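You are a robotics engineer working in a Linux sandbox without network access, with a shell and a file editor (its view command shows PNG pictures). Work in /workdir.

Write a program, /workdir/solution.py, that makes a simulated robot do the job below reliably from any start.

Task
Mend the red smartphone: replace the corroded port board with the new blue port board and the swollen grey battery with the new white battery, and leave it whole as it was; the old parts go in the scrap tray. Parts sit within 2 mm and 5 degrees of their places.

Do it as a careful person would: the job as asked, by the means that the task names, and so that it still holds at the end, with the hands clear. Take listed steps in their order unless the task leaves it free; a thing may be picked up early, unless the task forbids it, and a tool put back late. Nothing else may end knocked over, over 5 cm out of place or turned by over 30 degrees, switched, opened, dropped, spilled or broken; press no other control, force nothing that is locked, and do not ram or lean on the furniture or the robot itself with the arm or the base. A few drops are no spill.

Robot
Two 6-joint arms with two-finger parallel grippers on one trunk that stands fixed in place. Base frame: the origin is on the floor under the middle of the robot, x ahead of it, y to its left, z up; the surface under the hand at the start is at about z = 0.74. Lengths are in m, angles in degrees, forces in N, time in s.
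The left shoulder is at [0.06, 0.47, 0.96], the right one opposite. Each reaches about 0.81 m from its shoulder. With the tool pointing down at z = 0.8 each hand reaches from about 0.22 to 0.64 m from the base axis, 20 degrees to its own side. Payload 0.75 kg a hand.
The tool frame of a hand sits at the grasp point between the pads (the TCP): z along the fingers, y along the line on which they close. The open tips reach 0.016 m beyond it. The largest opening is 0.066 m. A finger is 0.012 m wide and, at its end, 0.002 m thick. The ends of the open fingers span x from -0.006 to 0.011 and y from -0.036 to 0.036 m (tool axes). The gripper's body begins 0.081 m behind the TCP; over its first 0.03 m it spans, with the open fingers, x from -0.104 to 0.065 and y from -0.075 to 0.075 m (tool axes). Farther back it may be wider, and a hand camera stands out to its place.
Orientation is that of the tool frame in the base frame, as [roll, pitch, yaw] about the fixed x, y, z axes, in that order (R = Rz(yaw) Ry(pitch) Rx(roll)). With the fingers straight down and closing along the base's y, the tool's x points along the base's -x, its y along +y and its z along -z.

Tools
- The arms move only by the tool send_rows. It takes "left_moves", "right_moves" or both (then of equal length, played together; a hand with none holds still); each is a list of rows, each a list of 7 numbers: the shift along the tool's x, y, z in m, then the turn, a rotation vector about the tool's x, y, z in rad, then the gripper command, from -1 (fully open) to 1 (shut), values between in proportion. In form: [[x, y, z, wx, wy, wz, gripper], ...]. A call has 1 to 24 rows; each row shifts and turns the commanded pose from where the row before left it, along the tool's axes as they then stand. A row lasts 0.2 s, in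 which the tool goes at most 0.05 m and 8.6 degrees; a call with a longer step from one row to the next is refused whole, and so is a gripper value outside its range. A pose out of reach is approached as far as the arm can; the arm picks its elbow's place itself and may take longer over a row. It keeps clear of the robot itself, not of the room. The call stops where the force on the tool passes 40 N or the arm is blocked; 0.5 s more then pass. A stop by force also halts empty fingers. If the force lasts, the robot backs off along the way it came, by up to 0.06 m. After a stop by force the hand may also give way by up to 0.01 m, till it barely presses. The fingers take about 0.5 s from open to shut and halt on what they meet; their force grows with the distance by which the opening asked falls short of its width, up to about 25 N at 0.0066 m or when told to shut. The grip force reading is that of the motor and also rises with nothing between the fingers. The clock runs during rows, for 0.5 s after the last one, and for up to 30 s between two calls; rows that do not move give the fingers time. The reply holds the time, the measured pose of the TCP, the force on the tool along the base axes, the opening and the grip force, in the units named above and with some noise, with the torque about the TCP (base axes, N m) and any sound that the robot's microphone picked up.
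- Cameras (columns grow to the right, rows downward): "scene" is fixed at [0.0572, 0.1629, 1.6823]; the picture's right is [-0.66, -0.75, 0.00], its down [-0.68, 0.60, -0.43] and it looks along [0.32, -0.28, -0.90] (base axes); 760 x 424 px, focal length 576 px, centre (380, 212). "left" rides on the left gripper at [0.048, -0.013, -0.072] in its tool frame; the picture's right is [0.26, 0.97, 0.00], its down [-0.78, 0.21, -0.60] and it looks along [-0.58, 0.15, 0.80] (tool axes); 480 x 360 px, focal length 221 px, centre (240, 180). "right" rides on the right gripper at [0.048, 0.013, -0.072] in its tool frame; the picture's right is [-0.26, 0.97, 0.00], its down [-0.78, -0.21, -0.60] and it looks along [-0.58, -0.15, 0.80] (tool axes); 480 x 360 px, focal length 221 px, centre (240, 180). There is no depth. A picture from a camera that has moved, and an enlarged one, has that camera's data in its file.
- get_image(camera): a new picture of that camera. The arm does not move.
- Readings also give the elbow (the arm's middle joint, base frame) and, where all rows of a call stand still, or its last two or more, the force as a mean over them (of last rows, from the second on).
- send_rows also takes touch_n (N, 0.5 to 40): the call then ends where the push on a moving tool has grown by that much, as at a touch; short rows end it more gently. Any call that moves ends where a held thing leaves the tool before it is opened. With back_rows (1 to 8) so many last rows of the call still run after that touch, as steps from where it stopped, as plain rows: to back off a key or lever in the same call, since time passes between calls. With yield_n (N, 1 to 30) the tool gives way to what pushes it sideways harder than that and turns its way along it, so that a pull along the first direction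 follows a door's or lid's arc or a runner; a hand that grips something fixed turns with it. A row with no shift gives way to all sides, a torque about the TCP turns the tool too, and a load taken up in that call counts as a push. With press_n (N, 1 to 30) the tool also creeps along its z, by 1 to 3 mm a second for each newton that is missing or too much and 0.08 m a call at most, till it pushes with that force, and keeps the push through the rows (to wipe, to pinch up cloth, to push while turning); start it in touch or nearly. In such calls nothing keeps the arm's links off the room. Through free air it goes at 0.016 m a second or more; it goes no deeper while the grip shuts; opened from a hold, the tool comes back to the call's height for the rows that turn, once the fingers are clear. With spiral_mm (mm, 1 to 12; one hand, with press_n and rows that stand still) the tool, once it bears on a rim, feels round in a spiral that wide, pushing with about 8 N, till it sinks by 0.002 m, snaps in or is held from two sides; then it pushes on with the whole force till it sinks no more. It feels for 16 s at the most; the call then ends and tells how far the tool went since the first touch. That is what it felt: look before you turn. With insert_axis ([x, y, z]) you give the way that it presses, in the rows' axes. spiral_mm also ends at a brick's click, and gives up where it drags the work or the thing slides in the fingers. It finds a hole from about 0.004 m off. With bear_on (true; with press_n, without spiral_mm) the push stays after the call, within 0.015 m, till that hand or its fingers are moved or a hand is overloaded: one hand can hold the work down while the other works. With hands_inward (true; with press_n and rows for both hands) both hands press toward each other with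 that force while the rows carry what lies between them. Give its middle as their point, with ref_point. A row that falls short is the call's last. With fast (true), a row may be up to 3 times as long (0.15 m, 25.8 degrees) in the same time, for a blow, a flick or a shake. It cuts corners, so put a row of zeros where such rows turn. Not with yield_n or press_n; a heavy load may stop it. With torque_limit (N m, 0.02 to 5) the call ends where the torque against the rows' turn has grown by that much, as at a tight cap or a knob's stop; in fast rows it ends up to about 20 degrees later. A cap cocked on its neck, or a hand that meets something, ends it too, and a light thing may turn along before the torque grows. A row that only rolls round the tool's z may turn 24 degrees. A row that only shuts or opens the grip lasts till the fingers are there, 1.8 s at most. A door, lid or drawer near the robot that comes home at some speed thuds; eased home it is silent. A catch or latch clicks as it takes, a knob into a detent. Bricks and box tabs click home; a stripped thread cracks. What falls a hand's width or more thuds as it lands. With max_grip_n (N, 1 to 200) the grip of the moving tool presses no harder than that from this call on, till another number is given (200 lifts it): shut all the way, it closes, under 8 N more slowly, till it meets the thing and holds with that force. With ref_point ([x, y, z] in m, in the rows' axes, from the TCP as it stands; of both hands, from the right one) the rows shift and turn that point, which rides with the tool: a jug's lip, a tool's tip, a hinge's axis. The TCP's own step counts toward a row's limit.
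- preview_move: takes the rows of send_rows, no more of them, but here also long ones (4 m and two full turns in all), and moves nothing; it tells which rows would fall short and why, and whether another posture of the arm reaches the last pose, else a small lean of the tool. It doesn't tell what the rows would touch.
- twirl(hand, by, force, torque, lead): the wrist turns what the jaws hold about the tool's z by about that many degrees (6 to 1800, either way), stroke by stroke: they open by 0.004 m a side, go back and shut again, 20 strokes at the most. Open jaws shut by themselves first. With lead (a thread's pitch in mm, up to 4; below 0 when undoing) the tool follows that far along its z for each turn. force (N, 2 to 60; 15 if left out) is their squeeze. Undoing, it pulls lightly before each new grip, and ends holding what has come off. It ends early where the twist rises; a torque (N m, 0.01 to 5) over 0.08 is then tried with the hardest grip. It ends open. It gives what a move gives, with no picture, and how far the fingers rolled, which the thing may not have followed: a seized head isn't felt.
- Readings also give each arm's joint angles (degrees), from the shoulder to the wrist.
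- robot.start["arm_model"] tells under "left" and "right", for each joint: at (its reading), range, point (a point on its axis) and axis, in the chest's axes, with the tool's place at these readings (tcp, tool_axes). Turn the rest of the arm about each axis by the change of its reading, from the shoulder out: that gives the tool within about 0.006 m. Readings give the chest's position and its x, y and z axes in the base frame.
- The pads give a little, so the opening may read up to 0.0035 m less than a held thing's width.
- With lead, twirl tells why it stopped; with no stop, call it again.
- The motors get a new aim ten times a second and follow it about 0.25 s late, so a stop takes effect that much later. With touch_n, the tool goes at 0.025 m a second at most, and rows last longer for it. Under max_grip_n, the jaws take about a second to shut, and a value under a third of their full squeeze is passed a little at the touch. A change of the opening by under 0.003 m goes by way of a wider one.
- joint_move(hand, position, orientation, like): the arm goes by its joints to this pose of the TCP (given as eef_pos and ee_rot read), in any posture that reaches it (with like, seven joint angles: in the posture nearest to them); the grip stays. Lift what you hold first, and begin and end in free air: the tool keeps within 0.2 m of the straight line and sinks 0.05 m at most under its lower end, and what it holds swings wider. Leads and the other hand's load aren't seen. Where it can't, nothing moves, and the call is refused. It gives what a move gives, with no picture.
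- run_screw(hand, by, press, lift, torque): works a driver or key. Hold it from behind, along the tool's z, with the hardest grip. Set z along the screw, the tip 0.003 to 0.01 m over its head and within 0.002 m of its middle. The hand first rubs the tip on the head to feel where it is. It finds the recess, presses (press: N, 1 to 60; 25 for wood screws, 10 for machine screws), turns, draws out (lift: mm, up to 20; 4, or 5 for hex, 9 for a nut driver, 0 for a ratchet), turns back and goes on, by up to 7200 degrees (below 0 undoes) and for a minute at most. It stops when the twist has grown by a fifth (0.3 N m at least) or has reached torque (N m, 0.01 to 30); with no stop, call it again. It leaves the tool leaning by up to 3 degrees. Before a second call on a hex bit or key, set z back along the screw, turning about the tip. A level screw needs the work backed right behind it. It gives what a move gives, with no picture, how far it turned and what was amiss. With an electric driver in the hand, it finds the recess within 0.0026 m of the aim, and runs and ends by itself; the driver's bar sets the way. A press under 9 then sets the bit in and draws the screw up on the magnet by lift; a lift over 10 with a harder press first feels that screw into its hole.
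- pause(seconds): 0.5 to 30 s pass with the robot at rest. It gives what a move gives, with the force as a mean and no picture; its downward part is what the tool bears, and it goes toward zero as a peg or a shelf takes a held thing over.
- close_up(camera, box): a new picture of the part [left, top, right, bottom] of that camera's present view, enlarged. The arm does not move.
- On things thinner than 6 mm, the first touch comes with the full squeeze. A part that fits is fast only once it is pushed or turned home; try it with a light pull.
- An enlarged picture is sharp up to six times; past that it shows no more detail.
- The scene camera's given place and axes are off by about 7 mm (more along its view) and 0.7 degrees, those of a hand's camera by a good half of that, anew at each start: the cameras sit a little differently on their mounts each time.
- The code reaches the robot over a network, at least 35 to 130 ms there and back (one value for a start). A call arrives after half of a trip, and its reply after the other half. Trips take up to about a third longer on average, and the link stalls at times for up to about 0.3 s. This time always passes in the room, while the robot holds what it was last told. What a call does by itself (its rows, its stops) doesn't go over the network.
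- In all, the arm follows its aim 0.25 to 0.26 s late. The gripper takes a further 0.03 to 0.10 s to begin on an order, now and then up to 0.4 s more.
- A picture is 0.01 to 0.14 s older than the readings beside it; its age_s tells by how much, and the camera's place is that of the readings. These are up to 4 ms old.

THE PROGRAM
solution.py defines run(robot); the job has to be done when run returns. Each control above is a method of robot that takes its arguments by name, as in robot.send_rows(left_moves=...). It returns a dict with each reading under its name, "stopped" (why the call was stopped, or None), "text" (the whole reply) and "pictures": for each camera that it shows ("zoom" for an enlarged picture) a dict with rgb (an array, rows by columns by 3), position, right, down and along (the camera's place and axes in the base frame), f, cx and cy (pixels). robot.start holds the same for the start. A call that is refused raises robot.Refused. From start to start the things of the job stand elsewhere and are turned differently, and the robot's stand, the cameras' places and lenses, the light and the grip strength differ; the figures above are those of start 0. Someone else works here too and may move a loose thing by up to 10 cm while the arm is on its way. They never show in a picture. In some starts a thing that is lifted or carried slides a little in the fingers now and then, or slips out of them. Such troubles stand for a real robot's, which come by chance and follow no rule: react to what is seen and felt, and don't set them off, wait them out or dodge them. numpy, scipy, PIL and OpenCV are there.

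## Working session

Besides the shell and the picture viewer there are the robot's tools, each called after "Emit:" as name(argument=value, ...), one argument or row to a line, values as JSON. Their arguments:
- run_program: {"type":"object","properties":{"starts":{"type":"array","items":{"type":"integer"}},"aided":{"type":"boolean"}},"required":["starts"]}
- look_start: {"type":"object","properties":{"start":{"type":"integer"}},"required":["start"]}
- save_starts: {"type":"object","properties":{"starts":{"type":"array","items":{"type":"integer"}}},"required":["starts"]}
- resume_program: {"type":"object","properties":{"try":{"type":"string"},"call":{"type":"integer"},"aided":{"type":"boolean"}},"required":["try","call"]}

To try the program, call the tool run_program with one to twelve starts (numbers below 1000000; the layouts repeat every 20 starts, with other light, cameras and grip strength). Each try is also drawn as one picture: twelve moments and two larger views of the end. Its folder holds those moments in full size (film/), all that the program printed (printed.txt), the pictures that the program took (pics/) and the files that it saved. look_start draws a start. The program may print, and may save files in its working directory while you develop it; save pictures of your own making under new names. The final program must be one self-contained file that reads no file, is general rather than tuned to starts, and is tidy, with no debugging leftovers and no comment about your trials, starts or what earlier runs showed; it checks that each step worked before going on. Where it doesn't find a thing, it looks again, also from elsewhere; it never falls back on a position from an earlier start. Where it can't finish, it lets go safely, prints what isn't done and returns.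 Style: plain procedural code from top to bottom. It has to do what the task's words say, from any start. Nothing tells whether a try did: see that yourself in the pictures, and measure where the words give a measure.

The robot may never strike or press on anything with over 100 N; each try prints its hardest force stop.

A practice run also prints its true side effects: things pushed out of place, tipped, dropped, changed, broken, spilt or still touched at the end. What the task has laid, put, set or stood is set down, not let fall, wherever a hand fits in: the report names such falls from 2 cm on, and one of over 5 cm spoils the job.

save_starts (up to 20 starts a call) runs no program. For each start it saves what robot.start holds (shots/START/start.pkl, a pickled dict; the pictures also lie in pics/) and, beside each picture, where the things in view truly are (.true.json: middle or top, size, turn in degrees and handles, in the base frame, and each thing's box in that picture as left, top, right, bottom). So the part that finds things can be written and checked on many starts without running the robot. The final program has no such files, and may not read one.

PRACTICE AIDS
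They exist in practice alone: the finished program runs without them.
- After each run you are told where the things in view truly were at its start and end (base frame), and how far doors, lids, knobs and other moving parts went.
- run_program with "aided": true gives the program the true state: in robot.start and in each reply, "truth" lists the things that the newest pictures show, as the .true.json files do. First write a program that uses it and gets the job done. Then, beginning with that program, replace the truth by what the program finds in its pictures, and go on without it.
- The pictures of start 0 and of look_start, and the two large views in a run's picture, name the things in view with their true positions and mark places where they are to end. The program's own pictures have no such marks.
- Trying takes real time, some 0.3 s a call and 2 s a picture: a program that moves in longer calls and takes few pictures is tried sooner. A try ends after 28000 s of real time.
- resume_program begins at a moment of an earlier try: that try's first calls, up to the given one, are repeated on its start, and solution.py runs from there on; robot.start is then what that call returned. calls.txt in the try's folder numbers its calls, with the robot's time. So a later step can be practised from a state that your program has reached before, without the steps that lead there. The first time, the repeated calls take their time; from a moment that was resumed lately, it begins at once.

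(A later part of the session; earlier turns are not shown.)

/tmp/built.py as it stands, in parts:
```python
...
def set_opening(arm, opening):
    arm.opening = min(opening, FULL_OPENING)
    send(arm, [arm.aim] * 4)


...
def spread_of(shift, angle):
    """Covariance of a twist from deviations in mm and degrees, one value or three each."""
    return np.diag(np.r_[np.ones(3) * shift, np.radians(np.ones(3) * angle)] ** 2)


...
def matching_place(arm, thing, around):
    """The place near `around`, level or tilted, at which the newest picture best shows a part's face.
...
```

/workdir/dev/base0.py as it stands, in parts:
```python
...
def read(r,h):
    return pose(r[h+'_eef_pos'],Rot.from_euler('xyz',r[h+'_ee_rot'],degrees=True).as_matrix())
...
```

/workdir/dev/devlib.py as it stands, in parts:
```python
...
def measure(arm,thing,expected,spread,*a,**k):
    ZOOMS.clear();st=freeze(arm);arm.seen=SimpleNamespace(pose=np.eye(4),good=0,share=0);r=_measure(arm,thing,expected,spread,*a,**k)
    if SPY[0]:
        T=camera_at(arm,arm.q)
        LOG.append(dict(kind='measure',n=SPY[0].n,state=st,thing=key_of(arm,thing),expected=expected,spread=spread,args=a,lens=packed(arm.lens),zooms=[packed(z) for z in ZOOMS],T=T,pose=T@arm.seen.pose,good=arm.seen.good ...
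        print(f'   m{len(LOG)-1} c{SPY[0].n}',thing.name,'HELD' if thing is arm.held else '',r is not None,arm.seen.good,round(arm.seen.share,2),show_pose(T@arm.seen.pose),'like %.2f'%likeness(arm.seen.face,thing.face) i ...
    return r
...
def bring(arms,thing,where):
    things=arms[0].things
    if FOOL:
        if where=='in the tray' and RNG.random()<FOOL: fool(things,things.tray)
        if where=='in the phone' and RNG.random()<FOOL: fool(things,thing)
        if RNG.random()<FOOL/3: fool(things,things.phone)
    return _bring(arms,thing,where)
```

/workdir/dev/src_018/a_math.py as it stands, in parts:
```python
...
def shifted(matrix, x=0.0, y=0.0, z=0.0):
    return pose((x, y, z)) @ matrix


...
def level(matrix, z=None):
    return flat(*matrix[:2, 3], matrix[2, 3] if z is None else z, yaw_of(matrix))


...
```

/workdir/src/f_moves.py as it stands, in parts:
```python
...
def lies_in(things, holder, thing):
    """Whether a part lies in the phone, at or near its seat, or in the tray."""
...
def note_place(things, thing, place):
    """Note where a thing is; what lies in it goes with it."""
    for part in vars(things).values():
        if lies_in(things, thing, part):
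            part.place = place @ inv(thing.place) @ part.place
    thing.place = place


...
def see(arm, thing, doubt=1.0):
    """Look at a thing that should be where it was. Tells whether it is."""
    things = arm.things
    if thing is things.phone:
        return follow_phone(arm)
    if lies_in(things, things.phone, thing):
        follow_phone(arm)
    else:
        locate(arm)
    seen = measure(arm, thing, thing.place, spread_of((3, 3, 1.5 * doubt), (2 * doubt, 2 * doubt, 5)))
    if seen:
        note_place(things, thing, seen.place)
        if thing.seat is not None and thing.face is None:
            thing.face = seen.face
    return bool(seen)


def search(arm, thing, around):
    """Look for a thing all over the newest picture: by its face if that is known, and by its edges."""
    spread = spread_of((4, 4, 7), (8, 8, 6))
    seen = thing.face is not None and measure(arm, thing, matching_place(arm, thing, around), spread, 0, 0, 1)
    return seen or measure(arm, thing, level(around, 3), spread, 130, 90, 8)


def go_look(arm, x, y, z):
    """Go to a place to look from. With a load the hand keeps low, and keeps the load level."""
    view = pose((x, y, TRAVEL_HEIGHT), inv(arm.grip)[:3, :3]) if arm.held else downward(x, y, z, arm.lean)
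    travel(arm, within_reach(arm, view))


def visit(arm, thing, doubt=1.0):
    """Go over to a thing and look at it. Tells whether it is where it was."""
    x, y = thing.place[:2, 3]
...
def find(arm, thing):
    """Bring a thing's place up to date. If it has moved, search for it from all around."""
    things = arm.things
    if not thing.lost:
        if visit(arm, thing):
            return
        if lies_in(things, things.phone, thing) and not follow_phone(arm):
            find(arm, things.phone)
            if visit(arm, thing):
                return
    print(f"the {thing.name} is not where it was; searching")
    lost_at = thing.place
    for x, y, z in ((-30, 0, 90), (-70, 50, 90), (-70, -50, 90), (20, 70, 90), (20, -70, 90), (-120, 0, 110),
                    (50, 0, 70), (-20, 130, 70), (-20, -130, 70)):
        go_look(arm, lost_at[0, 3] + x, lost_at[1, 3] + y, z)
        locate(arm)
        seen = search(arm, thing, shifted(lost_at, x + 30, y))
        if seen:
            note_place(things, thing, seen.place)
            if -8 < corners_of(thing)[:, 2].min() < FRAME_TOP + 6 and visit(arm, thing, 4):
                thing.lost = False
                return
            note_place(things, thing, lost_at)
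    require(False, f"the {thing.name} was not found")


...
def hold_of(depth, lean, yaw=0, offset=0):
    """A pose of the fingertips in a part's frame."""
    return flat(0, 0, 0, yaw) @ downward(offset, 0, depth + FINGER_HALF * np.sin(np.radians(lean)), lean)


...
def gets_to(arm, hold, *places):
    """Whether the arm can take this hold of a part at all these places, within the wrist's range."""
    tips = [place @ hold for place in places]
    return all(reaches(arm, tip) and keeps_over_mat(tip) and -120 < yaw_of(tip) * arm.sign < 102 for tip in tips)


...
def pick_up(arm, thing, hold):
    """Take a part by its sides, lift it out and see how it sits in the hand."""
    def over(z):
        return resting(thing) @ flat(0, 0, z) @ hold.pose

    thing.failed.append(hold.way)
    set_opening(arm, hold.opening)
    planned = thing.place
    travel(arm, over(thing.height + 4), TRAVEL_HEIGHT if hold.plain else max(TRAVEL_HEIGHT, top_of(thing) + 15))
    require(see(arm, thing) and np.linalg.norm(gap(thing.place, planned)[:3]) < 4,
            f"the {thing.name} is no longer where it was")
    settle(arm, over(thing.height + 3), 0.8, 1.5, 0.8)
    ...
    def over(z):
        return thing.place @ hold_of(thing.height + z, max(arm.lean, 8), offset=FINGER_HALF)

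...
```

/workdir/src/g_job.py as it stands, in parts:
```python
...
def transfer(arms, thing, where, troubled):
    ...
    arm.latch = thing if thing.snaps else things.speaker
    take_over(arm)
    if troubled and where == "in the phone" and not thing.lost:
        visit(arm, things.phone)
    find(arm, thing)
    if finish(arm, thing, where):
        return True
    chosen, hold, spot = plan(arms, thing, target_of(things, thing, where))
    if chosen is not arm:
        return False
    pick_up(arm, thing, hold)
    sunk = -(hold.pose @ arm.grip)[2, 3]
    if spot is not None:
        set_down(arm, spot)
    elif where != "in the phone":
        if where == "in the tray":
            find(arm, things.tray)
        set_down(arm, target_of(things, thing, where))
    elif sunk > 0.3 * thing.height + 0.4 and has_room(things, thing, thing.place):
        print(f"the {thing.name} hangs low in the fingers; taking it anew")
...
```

```bash
cd /workdir; cp -r src dev/src_026; python3 - <<'E'
import re
p='src/f_moves.py';s=open(p).read()
old=s[s.index('def search(arm, thing, around):'):s.index('def go_look')]
new='''def search(arm, thing, around):
    """Look for a thing all over the newest picture; its place, or None.

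    A part is sought by its face and by its edges, and the closed phone by its cover."""
    things = arm.things
    spread = spread_of((4, 4, 7), (8, 8, 6))
    if thing is things.phone and things.cover is not arm.held and lies_in(things, thing, things.cover):
        seen = measure(arm, things.cover, level(around, COVER_SEAT[2]), spread, 130, 90, 8)
        return level(seen.place, 0) if seen else None
    seen = thing.face is not None and measure(arm, thing, matching_place(arm, thing, around), spread, 0, 0, 1)
    seen = seen or measure(arm, thing, level(around, 3), spread, 130, 90, 8)
    return seen.place if seen and (thing is not things.phone or seen.share > 0.7) else None


'''
s=s.replace(old,new)
s=s.replace('''        seen = search(arm, thing, shifted(lost_at, x + 30, y))
        if seen:
            note_place(things, thing, seen.place)
''','''        place = search(arm, thing, shifted(lost_at, x + 30, y))
        if place is not None:
            note_place(things, thing, place)
''')
s=s.replace('''        if thing.seat is not None and thing.face is None:
''','''        if thing.seat is not None and thing.face is None and seen.share > 0.7:
''')
s=s.replace('''    def over(z):
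        return thing.place @ hold_of(thing.height + z, max(arm.lean, 8), offset=FINGER_HALF)

    set_opening(arm, 22)
''','''    def over(z):
        return thing.place @ hold_of(thing.height + z, leans[0], offset=FINGER_HALF)

    leans = [lean for lean in range(max(arm.lean, 8), 33, 4)
             if gets_to(arm, hold_of(thing.height, lean, offset=FINGER_HALF), thing.place)]
    if not leans:
        return
    set_opening(arm, 22)
''')
open(p,'w').write(s)
p='src/g_job.py';s=open(p).read()
s=s.replace('''    if chosen is not arm:
        return False
''','''    if chosen is not arm:
        return False
    arm.lean = hold.lean
''')
open(p,'w').write(s)
E
diff -r src dev/src_026; cat src/a_math.py src/d_locate.py; cat dev/build.py
```

```text
diff -r src/f_moves.py dev/src_026/f_moves.py
143c143
<         if thing.seat is not None and thing.face is None and seen.share > 0.7:
---
>         if thing.seat is not None and thing.face is None:
149,152c149
<     """Look for a thing all over the newest picture; its place, or None.
< 
<     A part is sought by its face and by its edges, and the closed phone by its cover."""
<     things = arm.things
---
>     """Look for a thing all over the newest picture: by its face if that is known, and by its edges."""
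154,156d150
<     if thing is things.phone and things.cover is not arm.held and lies_in(things, thing, things.cover):
<         seen = measure(arm, things.cover, level(around, COVER_SEAT[2]), spread, 130, 90, 8)
<         return level(seen.place, 0) if seen else None
158,159c152
<     seen = seen or measure(arm, thing, level(around, 3), spread, 130, 90, 8)
<     return seen.place if seen and (thing is not things.phone or seen.share > 0.7) else None
---
>     return seen or measure(arm, thing, level(around, 3), spread, 130, 90, 8)
191,193c184,186
<         place = search(arm, thing, shifted(lost_at, x + 30, y))
<         if place is not None:
<             note_place(things, thing, place)
---
>         seen = search(arm, thing, shifted(lost_at, x + 30, y))
>         if seen:
>             note_place(things, thing, seen.place)
404c397
<         return thing.place @ hold_of(thing.height + z, leans[0], offset=FINGER_HALF)
---
>         return thing.place @ hold_of(thing.height + z, max(arm.lean, 8), offset=FINGER_HALF)
406,409d398
<     leans = [lean for lean in range(max(arm.lean, 8), 33, 4)
<              if gets_to(arm, hold_of(thing.height, lean, offset=FINGER_HALF), thing.place)]
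<     if not leans:
<         return
diff -r src/g_job.py dev/src_026/g_job.py
74d73
<     arm.lean = hold.lean
def require(condition, trouble):
    if not condition:
        raise RuntimeError(trouble)


# ---------------------------------------------------------------- rigid motions

def pose(position=(0, 0, 0), rotation=np.eye(3)):
    matrix = np.eye(4)
    matrix[:3, :3] = rotation
    matrix[:3, 3] = position
    return matrix


def turn(rotvec):
    return cv2.Rodrigues(np.asarray(rotvec, float))[0]


def twist(vector):
    return pose(vector[:3], turn(vector[3:]))


def untwist(matrix):
    return np.r_[matrix[:3, 3], Rotation.from_matrix(matrix[:3, :3]).as_rotvec()]


def flat(x, y, z=0.0, yaw=0.0):
    """A level pose; yaw in degrees."""
    return pose((x, y, z), turn((0, 0, np.radians(yaw))))


def yaw_of(matrix):
    return np.degrees(np.arctan2(-matrix[0, 1], matrix[1, 1]))


def tilt_of(matrix):
    return np.degrees(np.arccos(np.clip(matrix[2, 2], -1, 1)))


def shifted(matrix, x=0.0, y=0.0, z=0.0):
    return pose((x, y, z)) @ matrix


def at_height(matrix, z):
    return shifted(matrix, z=z - matrix[2, 3])


def level(matrix, z=None):
    return flat(*matrix[:2, 3], matrix[2, 3] if z is None else z, yaw_of(matrix))


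def apply(matrix, points):
    return np.asarray(points) @ matrix[:3, :3].T + matrix[:3, 3]


def gap(goal, present):
    """Shift and rotation vector from one pose to another, in their common frame."""
    return np.r_[goal[:3, 3] - present[:3, 3],
                 Rotation.from_matrix(goal[:3, :3] @ present[:3, :3].T).as_rotvec()]


def between(first, second, share):
    step = gap(second, first) * share
    return pose(first[:3, 3] + step[:3], turn(step[3:]) @ first[:3, :3])


def downward(x, y, z, lean=0.0, yaw=0.0):
    """Fingertips pointing down, leaning forward by `lean` degrees about the closing line."""
    return flat(x, y, z, yaw) @ pose(rotation=turn((0, np.pi - np.radians(lean), 0)))
# ---------------------------------------------------------------- where the hand is

def mat_edges():
    lines = [rectangle(x, y, 0, a, b, LINE, corner=4, spacing=3) for x, y, a, b in OUTLINES]
    return np.vstack(lines + [rectangle(0, 0, 0, 130, 315, BLUER, corner=10, spacing=10)])


def finger_edges(width):
    edges = []
    for s in (-1, 1):
        y, half, rise = s * width / 2, FINGER_HALF, 14.0
        wide = half + FINGER_TAPER * rise
        edges += [edge((half - 0.5, y, 0), (0.5 - half, y, 0), (0, s, -1), DARKER, 0.7),
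                  edge((half, y + s * FINGER_END, 0),
                       (wide, y + s * (FINGER_END + FINGER_SLOPE * rise), -rise), (-1, 0, 0), DARKER, 1.0),
                  edge((-half, y, 0), (-wide, y, -rise), (1, 0, 0), DARKER, 1.0)]
    return np.vstack(edges)


def calibrate_fingers(arm):
    """Measure where the fingertips are in the hand camera's frame."""
    edges = finger_edges(arm.width)
    spread = spread_of(4, 0.4)
    view = take_picture(arm)
    starts = [arm.tip @ pose((x, y, 0)) for x in (-4, 0, 4) for y in (-4, 0, 4)]
    rough = max((fit([view], edges, arm.tip, spread, [4, 3, 2, 1], start=s) for s in starts),
                key=lambda result: result.good)
    views = [zoom(arm, apply(rough.pose, half[:, :3]), 5) for half in np.split(edges, 2)]
    fine = fit(views, edges, arm.tip, spread, [1, 0.6, 0.4], start=rough.pose)
    if fine.share > 0.6:
        arm.tip = fine.pose
    return fine.share > 0.6


def mat_in_camera(arm):
    """The mat's expected pose in the camera's frame, and how that depends on the calibration."""
    expected = inv(camera_at(arm, arm.q))
    columns = [untwist(inv(expected) @ inv(camera_at(arm, arm.q, arm.errors + step))) / 1e-4
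               for step in np.eye(18) * 1e-4]
    return expected, np.transpose(columns)


def search_mat(view, expected, spread, solids):
    """Find the mat's lines when the camera may point several degrees off."""
    light = cv2.GaussianBlur(view.rgb, (0, 0), 0.7) @ np.array([0.6, 0.4, 0], np.float32)
    ridge = (light - cv2.morphologyEx(light, cv2.MORPH_OPEN, np.ones((5, 5)))) / (light + 10)
    blue = cv2.erode(is_mat(cv2.blur(view.rgb, (7, 7))).astype(np.uint8), np.ones((3, 3)))
    distance = cv2.distanceTransform(((ridge < 0.05) | (blue == 0)).astype(np.uint8), cv2.DIST_L2, 3)
    nearness = np.pad(np.exp(-(distance / 4) ** 2), 1)
    edges = mat_edges()
    points = apply(expected, edges[~edges[:, 9:].any(1), :3][::2])
    wide, narrow = np.arange(-10, 10.1), np.arange(-10, 10.1, 2)
    turns = np.radians(np.stack(np.meshgrid(wide, wide, narrow), -1).reshape(-1, 3))
    rotations = Rotation.from_rotvec(turns).as_matrix()
    pixels = np.round(project(view, np.einsum("nij,kj->nki", rotations, points))) + 1
    pixels = np.clip(pixels, 0, np.array(nearness.shape[::-1]) - 1).astype(int)
    score = nearness[pixels[..., 1], pixels[..., 0]].sum(1)
    results = []
    for _ in range(6):
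        best = score.argmax()
        score[np.linalg.norm(turns - turns[best], axis=1) < 0.05] = 0
        results.append(fit([view], edges, expected, spread, [12, 8, 5, 3, 2], solids,
                           start=pose(rotation=rotations[best]) @ expected))
    return max(results, key=lambda result: result.good)


def locate(arm):
    """Look at the mat and bring the arm's calibration up to date. Tells whether that worked."""
    views = [take_picture(arm)]
    travel = np.linalg.norm(arm.q - arm.fixed_at)
    drift = np.r_[np.ones(6) * (0.0002 + 0.006 * travel), np.ones(3) * (0.1 + 1.5 * travel), np.zeros(9)]
    spread = arm.spread + np.diag(drift ** 2)
    expected, jacobian = mat_in_camera(arm)
    likely = jacobian @ spread @ jacobian.T + spread_of(0.3, 0.05)
    solids = occluders(arm)
    found = fit(views, mat_edges(), expected, 4 * likely, [6, 4, 2.5, 1.5, 1.2], solids)
    if found.share < 0.75:
        rough = search_mat(views[0], expected, 4 * likely + spread_of(3, 1), solids)
        again = fit(views, mat_edges(), expected, 4 * likely, [2.5, 1.5, 1.2], solids, start=rough.pose)
        found = again if again.good > 1.1 * found.good else found
    arm.found = found
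    if found.good < 25 or found.share < 0.6:
        return False
    noise = inv(found.information + inv(spread_of(100, 30))) + spread_of(0.02, 0.005)
    before = arm.errors
    for _ in range(3):
        expected, jacobian = mat_in_camera(arm)
        gain = spread @ jacobian.T @ inv(jacobian @ spread @ jacobian.T + noise)
        arm.errors = before + gain @ (untwist(inv(expected) @ found.pose) + jacobian @ (arm.errors - before))
    arm.spread = (np.eye(18) - gain @ jacobian) @ spread
    arm.fixed_at = arm.q
    return True
import glob,re,sys
parts=[open(f).read().strip('\n') for f in sorted(glob.glob('/workdir/src/*.py'))]
text='\n\n\n'.join(parts)+'\n'
for a,b in (("    arm.seen = found\n",""),("    arm.found = found\n","")):
    assert a in text,a
    text=text.replace(a,b)
out=sys.argv[1] if len(sys.argv)>1 else '/workdir/solution.py'
open(out,'w').write(text)
compile(text,out,'exec')
import ast
tree=ast.parse(text)
names=[n.id for n in ast.walk(tree) if isinstance(n,ast.Name) and isinstance(n.ctx,ast.Load)]
for n in tree.body:
    if isinstance(n,ast.FunctionDef) and n.name not in names and n.name!='run': print('unused function',n.name)
    if isinstance(n,ast.Assign):
        for t in ast.walk(n.targets[0]):
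            if isinstance(t,ast.Name) and t.id not in names: print('unused constant',t.id)
for i,l in enumerate(text.split('\n')):
    if len(l)>120: print('long',i+1,len(l),l.strip()[:60])
print(len(text.split('\n')),'lines')
```

```bash
cd /workdir; sed -i 's|if RNG.random()<FOOL/3: fool(things,things.phone)|if RNG.random()<(FOOL*1.3 if thing is things.cover else FOOL/3): fool(things,things.phone)|' dev/devlib.py; grep -n "fool(things,things.phone)" dev/devlib.py; cat solution.py
```

```text
120:        if RNG.random()<(FOOL*1.3 if thing is things.cover else FOOL/3): fool(things,things.phone)
import sys; sys.path.insert(0,'/workdir/dev')
from devlib import dev_run as run
```

Emit:
run_program(
  starts=[72,79,81,87,89,90],
)

```text
start 72: the program ran to its end; ended at 447 s after 483 calls; force stops 0; side effects: none; picture: runs/027_start72/film.png
truly, at the start (base frame, m): new blue port board middle [0.358, -0.175, 0.756], turned -90.0 degrees; new white battery middle [0.468, -0.175, 0.757], turned -90.0 degrees; red back cover middle [0.413, -0.05, 0.776], turned -90.0 degrees; scrap tray top [0.448, 0.165, 0.752], turned -90.0 degrees; scrap tray middle [0.448, 0.165, 0.757], turned -90.0 degrees; clamped phone middle [0.413, -0.05, 0.764], turned -90.0 degrees; blue work board middle [0.413, -0.05, 0.747], turned -90.0 degrees; repair leaflet middle [0.667, -0.014, 0.873], turned -90.0 degrees
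truly, at the end (base frame, m): red back cover middle [0.413, -0.05, 0.776], turned -90.0 degrees; corroded port board middle [0.419, 0.165, 0.753], turned -90.0 degrees; swollen grey battery middle [0.464, 0.164, 0.754], turned -90.0 degrees; scrap tray top [0.448, 0.166, 0.752], turned -90.0 degrees; scrap tray middle [0.448, 0.166, 0.757], turned -90.0 degrees; clamped phone middle [0.413, -0.05, 0.764], turned -90.0 degrees; blue work board middle [0.413, -0.05, 0.747], turned -90.0 degrees
TEST FOOL phone [-34.0, 36.0] -11
the phone is not where it was; searching
TEST FOOL scrap tray [-25.0, -51.0] -23
the scrap tray is not where it was; searching
TEST FOOL phone [57.0, 56.0] 18
the phone is not where it was; searching
TEST FOOL phone [-28.0, 34.0] -16
the phone is not where it was; searching
TEST FOOL phone [72.0, 52.0] -2
trouble with the speaker bar: the fingers did not get down beside the speaker bar
the phone is not where it was; searching
TEST FOOL new battery [-35.0, 81.0] -13
the new battery is not where it was; searching
the phone is mended and the old parts are in the scrap tray

start 79: the program ran to its end; ended at 448 s after 459 calls; force stops 0; side effects: none; picture: runs/027_start79/film.png
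truly, at the start (base frame, m): new blue port board middle [0.408, -0.125, 0.756], turned -90.0 degrees; new white battery middle [0.518, -0.125, 0.757], turned -90.0 degrees; red back cover middle [0.463, 0.0, 0.776], turned -90.0 degrees; scrap tray top [0.498, 0.215, 0.752], turned -90.0 degrees; scrap tray middle [0.498, 0.215, 0.757], turned -90.0 degrees; clamped phone middle [0.463, 0.0, 0.764], turned -90.0 degrees; blue work board middle [0.463, 0.0, 0.747], turned -90.0 degrees
truly, at the end (base frame, m): new blue port board middle [0.415, 0.0, 0.774], turned -90.0 degrees; new white battery middle [0.457, 0.0, 0.775], turned -90.0 degrees; black speaker bar middle [0.415, 0.0, 0.778], turned -90.0 degrees; red back cover middle [0.462, -0.235, 0.753], turned -90.0 degrees; corroded port board middle [0.468, 0.214, 0.753], turned -90.0 degrees; swollen grey battery middle [0.512, 0.214, 0.754], turned -90.0 degrees; scrap tray top [0.498, 0.215, 0.752], turned -90.0 degrees; scrap tray middle [0.498, 0.215, 0.757], turned -90.0 degrees; clamped phone middle [0.463, 0.0, 0.764], turned -90.0 degrees; blue work board middle [0.463, 0.0, 0.747], turned -90.0 degrees
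TEST FOOL phone [41.0, 5.0] -24
trouble with the back cover: no hand gets to the back cover
the phone is not where it was; searching
TEST FOOL scrap tray [27.0, -77.0] -9
the scrap tray is not where it was; searching
TEST FOOL scrap tray [8.0, 47.0] -8
the scrap tray is not where it was; searching
TEST FOOL new port board [-54.0, -69.0] -22
the new port board is not where it was; searching
TEST FOOL speaker bar [45.0, 11.0] 4
the speaker bar is not where it was; searching
TEST FOOL new battery [9.0, 77.0] -2
the new battery is not where it was; searching
TEST FOOL phone [45.0, 9.0] -15
trouble with the back cover: no hand gets to the back cover
trouble with the back cover: no hand gets to the back cover
trouble with the back cover: no hand gets to the back cover
trouble with the back cover: no hand gets to the back cover
trouble with the back cover: no hand gets to the back cover
trouble with the back cover: no hand gets to the back cover
trouble with the back cover: no hand gets to the back cover
trouble with the back cover: no hand gets to the back cover
trouble with the back cover: no hand gets to the back cover
trouble with the back cover: no hand gets to the back cover
trouble with the back cover: no hand gets to the back cover
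trouble with the back cover: no hand gets to the back cover
trouble with the back cover: no hand gets to the back cover
trouble with the back cover: no hand gets to the back cover
trouble with the back cover: no hand gets to the back cover
trouble with the back cover: no hand gets to the back cover
not done: the back cover is not in the phone

start 81: the program ran to its end; ended at 50 s after 56 calls; force stops 0; side effects: mend cover is still touched; picture: runs/027_start81/film.png
truly, at the start (base frame, m): new blue port board middle [0.358, -0.125, 0.756], turned -90.0 degrees; new white battery middle [0.468, -0.125, 0.757], turned -90.0 degrees; red back cover middle [0.413, 0.0, 0.776], turned -90.0 degrees; scrap tray top [0.448, 0.215, 0.752], turned -90.0 degrees; clamped phone middle [0.413, 0.0, 0.764], turned -90.0 degrees; blue work board middle [0.413, 0.0, 0.747], turned -90.0 degrees; scrap tray middle [0.448, 0.215, 0.757], turned -90.0 degrees
truly, at the end (base frame, m): new blue port board middle [0.358, -0.125, 0.756], turned -90.0 degrees; new white battery middle [0.468, -0.125, 0.757], turned -90.0 degrees; red back cover middle [0.413, 0.0, 0.776], turned -90.0 degrees; scrap tray top [0.448, 0.215, 0.752], turned -90.0 degrees; clamped phone middle [0.413, 0.0, 0.764], turned -90.0 degrees; blue work board middle [0.413, 0.0, 0.747], turned -90.0 degrees; scrap tray middle [0.448, 0.215, 0.757], turned -90.0 degrees; repair leaflet middle [0.719, 0.018, 0.873], turned -96.0 degrees
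TEST FOOL phone [-12.0, 75.0] 5
the phone is not where it was; searching
trouble with the back cover: the place is out of the arm's reach
the right hand is not free yet: the place is out of the arm's reach
the right hand is not free yet: the place is out of the arm's reach
the right hand is not free yet: the place is out of the arm's reach
not done: the back cover is not aside
not done: the swollen battery is not in the tray
not done: the speaker bar is not aside
not done: the corroded port board is not in the tray
not done: the new port board is not in the phone
not done: the speaker bar is not in the phone
not done: the new battery is not in the phone
not done: the back cover is not in the phone

start 87: the program ran to its end; ended at 811 s after 833 calls; force stops 0; side effects: none; picture: runs/027_start87/film.png
truly, at the start (base frame, m): new blue port board middle [0.408, -0.125, 0.756], turned -90.0 degrees; new white battery middle [0.518, -0.125, 0.757], turned -90.0 degrees; red back cover middle [0.463, 0.0, 0.776], turned -90.0 degrees; scrap tray top [0.498, 0.215, 0.752], turned -90.0 degrees; clamped phone middle [0.463, 0.0, 0.764], turned -90.0 degrees; blue work board middle [0.463, 0.0, 0.747], turned -90.0 degrees; scrap tray middle [0.498, 0.215, 0.757], turned -90.0 degrees
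truly, at the end (base frame, m): red back cover middle [0.463, -0.001, 0.776], turned -89.0 degrees; corroded port board middle [0.467, 0.216, 0.753], turned -90.0 degrees; swollen grey battery middle [0.514, 0.213, 0.754], turned -90.0 degrees; scrap tray top [0.498, 0.215, 0.752], turned -90.0 degrees; scrap tray middle [0.498, 0.215, 0.757], turned -90.0 degrees; clamped phone middle [0.463, -0.001, 0.764], turned -90.0 degrees; blue work board middle [0.463, 0.0, 0.747], turned -90.0 degrees
TEST FOOL phone [-63.0, 20.0] 2
the phone is not where it was; searching
trouble with the swollen battery: the fingers did not get down beside the swollen battery
trouble with the speaker bar: the fingers did not get down beside the speaker bar
TEST FOOL new port board [-22.0, -61.0] -11
the new port board is not where it was; searching
TEST FOOL phone [50.0, -3.0] -24
the phone is not where it was; searching
TEST FOOL new battery [-68.0, -19.0] 3
the new battery is not where it was; searching
TEST FOOL back cover [27.0, 84.0] 14
TEST FOOL phone [37.0, -26.0] -8
the back cover is not where it was; searching
the phone is not where it was; searching
trouble with the back cover: the phone was not found
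the phone is not where it was; searching
trouble with the back cover: the phone was not found
the phone is not where it was; searching
trouble with the back cover: stopped in row 5 (right hand): the held thing left the tool; the commanded pose is now the measured one
the back cover is not where it was; searching
trouble with the back cover: the place is out of the arm's reach
the phone is mended and the old parts are in the scrap tray

start 89: the program ran to its end; ended at 1044 s after 934 calls; force stops 0; side effects: none; picture: runs/027_start89/film.png
truly, at the start (base frame, m): new blue port board middle [0.358, -0.225, 0.756], turned -90.0 degrees; new white battery middle [0.468, -0.225, 0.757], turned -90.0 degrees; red back cover middle [0.413, -0.1, 0.776], turned -90.0 degrees; scrap tray top [0.448, 0.115, 0.752], turned -90.0 degrees; clamped phone middle [0.413, -0.1, 0.764], turned -90.0 degrees; scrap tray middle [0.448, 0.115, 0.757], turned -90.0 degrees; blue work board middle [0.413, -0.1, 0.747], turned -90.0 degrees; repair leaflet middle [0.674, -0.16, 0.873], turned -91.0 degrees
truly, at the end (base frame, m): red back cover middle [0.413, -0.1, 0.776], turned -90.0 degrees; corroded port board middle [0.419, 0.112, 0.753], turned -90.0 degrees; swollen grey battery middle [0.467, 0.107, 0.754], turned -89.0 degrees; scrap tray top [0.449, 0.114, 0.752], turned -90.0 degrees; clamped phone middle [0.413, -0.1, 0.764], turned -90.0 degrees; blue work board middle [0.413, -0.1, 0.747], turned -90.0 degrees; scrap tray middle [0.449, 0.114, 0.757], turned -90.0 degrees
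TEST FOOL phone [51.0, -49.0] -23
the phone is not where it was; searching
trouble with the swollen battery: stopped in row 5 (left hand): the held thing left the tool; the commanded pose is now the measured one
the swollen battery is not where it was; searching
TEST FOOL scrap tray [-5.0, 71.0] -9
trouble with the corroded port board: stopped in row 9 (left hand): the held thing left the tool; the commanded pose is now the measured one
the corroded port board is not where it was; searching
trouble with the corroded port board: the fingers did not get down beside the corroded port board
trouble with the corroded port board: the fingers did not get down beside the corroded port board
trouble with the corroded port board: the fingers did not get down beside the corroded port board
the scrap tray is not where it was; searching
TEST FOOL speaker bar [59.0, -6.0] -17
the speaker bar is not where it was; searching
trouble with the speaker bar: the fingers did not get down beside the speaker bar
TEST FOOL new battery [-18.0, -63.0] -21
the new battery is not where it was; searching
TEST FOOL back cover [-46.0, -63.0] 14
TEST FOOL phone [14.0, 43.0] -23
the back cover is not where it was; searching
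the phone is not where it was; searching
trouble with the back cover: the phone was not found
the phone is not where it was; searching
trouble with the back cover: the phone was not found
trouble with the back cover: the back cover slipped out of the fingers
the back cover is not where it was; searching
the phone is not where it was; searching
trouble with the back cover: the phone was not found
the right hand is not free yet: the back cover slipped out of the fingers
the back cover is not where it was; searching
the phone is not where it was; searching
the phone is mended and the old parts are in the scrap tray

start 90: the program ran to its end; ended at 896 s after 826 calls; force stops 0; side effects: none; picture: runs/027_start90/film.png
truly, at the start (base frame, m): new blue port board middle [0.308, -0.225, 0.756], turned -90.0 degrees; new white battery middle [0.418, -0.225, 0.757], turned -90.0 degrees; red back cover middle [0.363, -0.1, 0.776], turned -90.0 degrees; scrap tray top [0.398, 0.115, 0.752], turned -90.0 degrees; clamped phone middle [0.363, -0.1, 0.764], turned -90.0 degrees; scrap tray middle [0.398, 0.115, 0.757], turned -90.0 degrees; blue work board middle [0.363, -0.1, 0.747], turned -90.0 degrees; repair leaflet middle [0.656, -0.081, 0.873], turned -79.0 degrees
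truly, at the end (base frame, m): new blue port board middle [0.308, -0.225, 0.756], turned -90.0 degrees; new white battery middle [0.418, -0.225, 0.757], turned -90.0 degrees; black speaker bar middle [0.315, -0.1, 0.778], turned -90.0 degrees; red back cover middle [0.377, -0.335, 0.753], turned -90.0 degrees; corroded port board middle [0.315, -0.1, 0.774], turned -90.0 degrees; swollen grey battery middle [0.396, -0.001, 0.75], turned -90.0 degrees; scrap tray top [0.398, 0.115, 0.752], turned -90.0 degrees; clamped phone middle [0.363, -0.1, 0.764], turned -90.0 degrees; scrap tray middle [0.398, 0.115, 0.757], turned -90.0 degrees; blue work board middle [0.363, -0.1, 0.747], turned -90.0 degrees
TEST FOOL phone [7.0, -86.0] -15
the phone is not where it was; searching
trouble with the back cover: the back cover is no longer where it was
trouble with the back cover: the back cover is no longer where it was
the swollen battery is not where it was; searching
trouble with the swollen battery: the swollen battery was not found
the swollen battery is not where it was; searching
trouble with the swollen battery: the swollen battery was not found
the swollen battery is not where it was; searching
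trouble with the swollen battery: the swollen battery was not found
the swollen battery is not where it was; searching
trouble with the swollen battery: the swollen battery was not found
trouble with the swollen battery: the swollen battery is no longer where it was
the swollen battery is not where it was; searching
trouble with the swollen battery: the fingers did not close squarely on the swollen battery
the swollen battery is not where it was; searching
trouble with the swollen battery: the swollen battery was not found
the swollen battery is not where it was; searching
trouble with the swollen battery: the swollen battery was not found
the swollen battery is not where it was; searching
trouble with the swollen battery: the swollen battery was not found
the swollen battery is not where it was; searching
trouble with the swollen battery: the swollen battery was not found
the swollen battery is not where it was; searching
trouble with the swollen battery: the swollen battery was not found
the swollen battery is not where it was; searching
trouble with the swollen battery: the swollen battery was not found
the swollen battery is not where it was; searching
trouble with the swollen battery: the swollen battery was not found
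the swollen battery is not where it was; searching
trouble with the swollen battery: the swollen battery was not found
the swollen battery is not where it was; searching
trouble with the swollen battery: the swollen battery was not found
the swollen battery is not where it was; searching
trouble with the swollen battery: the swollen battery was not found
not done: the swollen battery is not in the tray
not done: the speaker bar is not aside
not done: the corroded port board is not in the tray
not done: the new port board is not in the phone
not done: the speaker bar is not in the phone
not done: the new battery is not in the phone
not done: the back cover is not in the phone
```

```bash
cd /workdir; sed -n 5,70p runs/027_start81/debug.txt; echo ======; sed -n 5,75p runs/027_start90/debug.txt
```

```text
   l4 c13 right True 284 0.93 jump [-0.57 -2.45 -1.22] tip [ -31.94 -152.79  107.18]
TEST FOOL phone [-12.0, 75.0] 5
== c18 back cover aside
   l6 c20 right False 50 0.48 jump [0. 0. 0.] tip [-37.81  67.06  50.22]
   m7 c20 phone  False 3 0.03 [-12.43  76.35  -0.11  -0.02  -0.02   4.46] 
   m8 c20 phone  False 10 0.1 [-18.73  62.95  -0.08  -0.01   0.03  -1.59] 
   m9 c20 back cover  False 0 0.0 [-18.14  72.99  23.3    0.     0.    -2.57] 
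   l10 c21 right False 50 0.48 jump [0. 0. 0.] tip [-37.81  67.06  50.22]
   m11 c21 phone  False 4 0.04 [-12.42  76.31  -0.08  -0.03  -0.02   4.48] 
   m12 c21 phone  False 7 0.07 [-20.21  62.91  -0.06  -0.02   0.03  -1.57] 
   l13 c23 right False 54 0.5 jump [0. 0. 0.] tip [-63.11  76.54  43.21]
   m14 c23 phone  False 9 0.09 [-13.51  74.35  -0.1    0.03  -0.03   4.85] 
   m15 c23 phone  False 15 0.09 [-5.06 63.97 -0.01  0.03  0.01  2.76] 
the phone is not where it was; searching
   l16 c25 right True 113 0.62 jump [ 2.05 -1.16  2.07] tip [-43.77  64.28  89.51]
   m17 c26 back cover  True 125 1.0 [-0.45 -0.06 22.88 -0.11 -0.02  0.06] 
   l18 c28 right True 150 0.78 jump [-0.28  1.56  0.49] tip [-47.41   1.97  45.32]
   m19 c29 phone  True 145 0.98 [-0.67  0.24 -0.09 -0.25  0.11  0.03] 
   m21 c32 phone  True 102 1.0 [ 0.3   0.12 -0.02 -0.04  0.02 -0.01] 
   m22 c33 back cover  True 92 0.67 [-1.91 -0.5  26.57  0.08  2.1   0.29] 
  hold c33 right lean 0 open 66.0 way (0, 0.0) True [0.  0.  1.5]
   m25 c39 phone  True 101 1.0 [ 0.14  0.25 -0.04  0.05  0.3   0.03] 
   m26 c40 back cover  True 66 0.54 [ 0.92 -0.34 26.44 -1.02  4.23  0.71] 
trouble with the back cover: the place is out of the arm's reach
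the right hand is not free yet: the place is out of the arm's reach
the right hand is not free yet: the place is out of the arm's reach
the right hand is not free yet: the place is out of the arm's reach
not done: the back cover is not aside
not done: the swollen battery is not in the tray
not done: the speaker bar is not aside
not done: the corroded port board is not in the tray
not done: the new port board is not in the phone
not done: the speaker bar is not in the phone
not done: the new battery is not in the phone
not done: the back cover is not in the phone
======
== c18 back cover aside
   m7 c20 phone  False 0 0.0 [  7.18 -86.34   0.02   0.     0.   -15.03] 
   m8 c20 phone  False 6 0.06 [  5.79 -80.12   0.12   0.     0.03  -8.09] 
   m9 c20 back cover  False 10 0.07 [  8.2  -84.55  23.27  -0.28   0.14 -24.05] 
   m11 c21 phone  False 0 0.0 [  7.2  -86.25   0.04   0.01   0.01 -15.05] 
   m12 c21 phone  False 5 0.05 [  8.19 -88.33   0.18   0.     0.02 -15.22] 
   m14 c23 phone  False 2 0.01 [  6.96 -87.15   0.02   0.01   0.01 -14.85] 
   m15 c23 phone  False 6 0.05 [  2.87 -73.64   0.08  -0.01   0.02 -18.78] 
the phone is not where it was; searching
   m17 c26 back cover  True 49 0.98 [-31.77   1.46  22.55  -5.38   1.87   1.2 ] 
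   m19 c28 phone  True 95 0.58 [-31.76   0.17   0.04  -0.01   0.22  -0.  ] 
   m20 c29 phone  True 101 0.64 [-24.3    0.15   0.07  -0.01   0.26   0.04] 
   m22 c32 phone  True 92 0.82 [-31.79   0.13   0.14  -0.     0.34  -0.01] 
   m23 c33 back cover  True 84 0.58 [-26.82   0.18  23.28  -0.24   0.24  -0.07] 
  hold c33 right lean 0 open 66.0 way (0, 0.0) True [0.  0.  1.5]
   m26 c39 phone  True 86 0.97 [-31.79   0.33   0.22  -0.01   0.3    0.07] 
   m27 c40 back cover  False 46 0.37 [-22.12  -4.35  23.87  -0.82   0.72  -0.18] 
trouble with the back cover: the back cover is no longer where it was
== c42 back cover aside
   m29 c45 phone  True 99 0.8 [-31.79   0.24   0.11  -0.     0.34   0.  ] 
   m30 c46 back cover  True 68 0.54 [-25.67   0.3   23.27  -0.3    0.25  -0.11] 
  hold c46 right lean 0 open 66.0 way (0, 0.0) True [0.  0.  1.5]
   m33 c52 phone  True 88 0.96 [-31.79   0.16   0.09  -0.     0.34   0.02] 
   m34 c53 back cover  True 73 0.58 [-20.05   0.23  23.2   -0.33   0.29  -0.06] 
trouble with the back cover: the back cover is no longer where it was
== c55 back cover aside
   m36 c58 back cover  True 79 0.62 [-14.1    0.3   23.23  -0.57   0.32  -0.09] 
  hold c58 right lean 0 open 66.0 way (0, 0.0) True [0.  0.  1.5]
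   m39 c64 back cover  True 78 0.64 [-14.19   0.27  23.13  -0.83   0.26  -0.06] 
  !c70 ['heard: pop']
   m41 c73 back cover HELD True 70 0.64 [-15.16  -0.86  37.31  -0.41   0.79  -0.  ] 
  picked c73 [-0.01  0.08  1.88] 59.0
   m44 c79 back cover HELD True 67 0.61 [  -0.05 -236.39    6.2    -0.19   -0.21    0.51] 
  bear c82 -1.5
   m46 c86 back cover  True 79 0.64 [   0.04 -235.12    0.08    0.1     0.22    0.31] 
=> c86 True [ 0.04 -0.12  0.08  0.1   0.22  0.31]
== c86 swollen battery in the tray
   m48 c90 phone  True 112 0.67 [-32.71   0.52   0.09   0.16   0.26   0.01] 
   m49 c91 phone  True 127 0.69 [-39.42   0.57   0.1    0.03   0.34  -0.01] 
   m50 c92 swollen battery  False 53 0.46 [-43.83   1.46  27.27   1.15  -5.17   0.39] 
   m52 c94 phone  True 125 0.63 [-39.75   0.11   0.19   0.01   0.4   -0.  ] 
   m53 c95 phone  True 126 0.64 [-39.77   0.08   0.18  -0.01   0.42  -0.  ] 
the swollen battery is not where it was; searching
   m55 c97 swollen battery  False 0 0.0 [ 20.58  -2.88   3.     0.     0.   -88.81] 
   m57 c99 swollen battery  False 0 0.0 [26.91 -6.12  3.    0.    0.   88.81] 
   m59 c101 swollen battery  False 0 0.0 [ 25.93   2.33   3.     0.     0.   -88.81] 
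   m61 c103 swollen battery  False 0 0.0 [-6.32 -8.79  3.    0.    0.   88.81] 
   m63 c105 swollen battery  False 0 0.0 [-7.31 11.91  3.    0.    0.   88.81] 
   l64 c107 right True 253 0.85 jump [0.3  0.8  1.11] tip [-165.45   -0.7   109.22]
   m65 c108 swollen battery  True 26 0.65 [-113.11   28.7     3.3    -0.07    0.64  -89.93] 
   m67 c111 swollen battery  False 27 0.47 [-107.11   34.22    3.11    0.04    0.73  -89.83] 
   m69 c114 swollen battery  False 35 0.46 [61.74  0.26  2.11  0.62  0.84 89.42] 
   l70 c116 right True 137 0.8 jump [-1.58  0.01 -0.07] tip [-69.5  128.51  72.  ]
   m71 c117 swollen battery  False 0 0.0 [ 60.   181.36   2.86   0.03   0.69  89.1 ] 
   l72 c119 right True 257 0.92 jump [1.25 0.18 0.04] tip [ -62.36 -125.98   71.13]
   m73 c119 swollen battery  False 16 0.19 [-62.58 -73.21   3.58   0.1    4.16  -3.49] 
trouble with the swollen battery: the swollen battery was not found
== c120 swollen battery in the tray
   m75 c123 phone  True 108 0.6 [-39.65   0.11   0.3    0.13   0.27   0.04] 
   m76 c124 phone  True 116 0.59 [-29.07   0.07   0.18   0.05   0.32   0.02] 
   m77 c125 swollen battery  False 38 0.33 [-41.86   0.72  25.91  -2.47   2.09  -1.87] 
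   m79 c127 phone  True 109 0.61 [-39.64   0.09   0.29   0.1    0.23   0.03] 
   m80 c128 phone  True 118 0.6 [-29.11   0.04   0.17   0.07   0.33   0.02] 
the swollen battery is not where it was; searching
   m82 c130 swollen battery  False 0 0.0 [ 20.5   -2.88   3.     0.     0.   -88.78] 
   m84 c132 swollen battery  False 0 0.0 [26.26 -6.08  0.7   1.07  0.33 88.98] 
   m86 c134 swollen battery  False 0 0.0 [ 25.2    4.29   0.68  -1.07   0.91 -89.23] 
   l87 c136 right True 194 0.84 jump [-0.55 -0.05 -1.04] tip [-21.94  65.86  87.53]
   m88 c136 swollen battery  False 0 0.0 [-7.36 -8.83  3.    0.    0.   88.83] 
   l89 c138 right True 226 0.87 jump [ 0.95 -0.18  1.21] tip [-19.3 -69.9  93.1]
   m90 c138 swollen battery  False 0 0.0 [-7.43 10.88  3.    0.    0.   88.83] 
```

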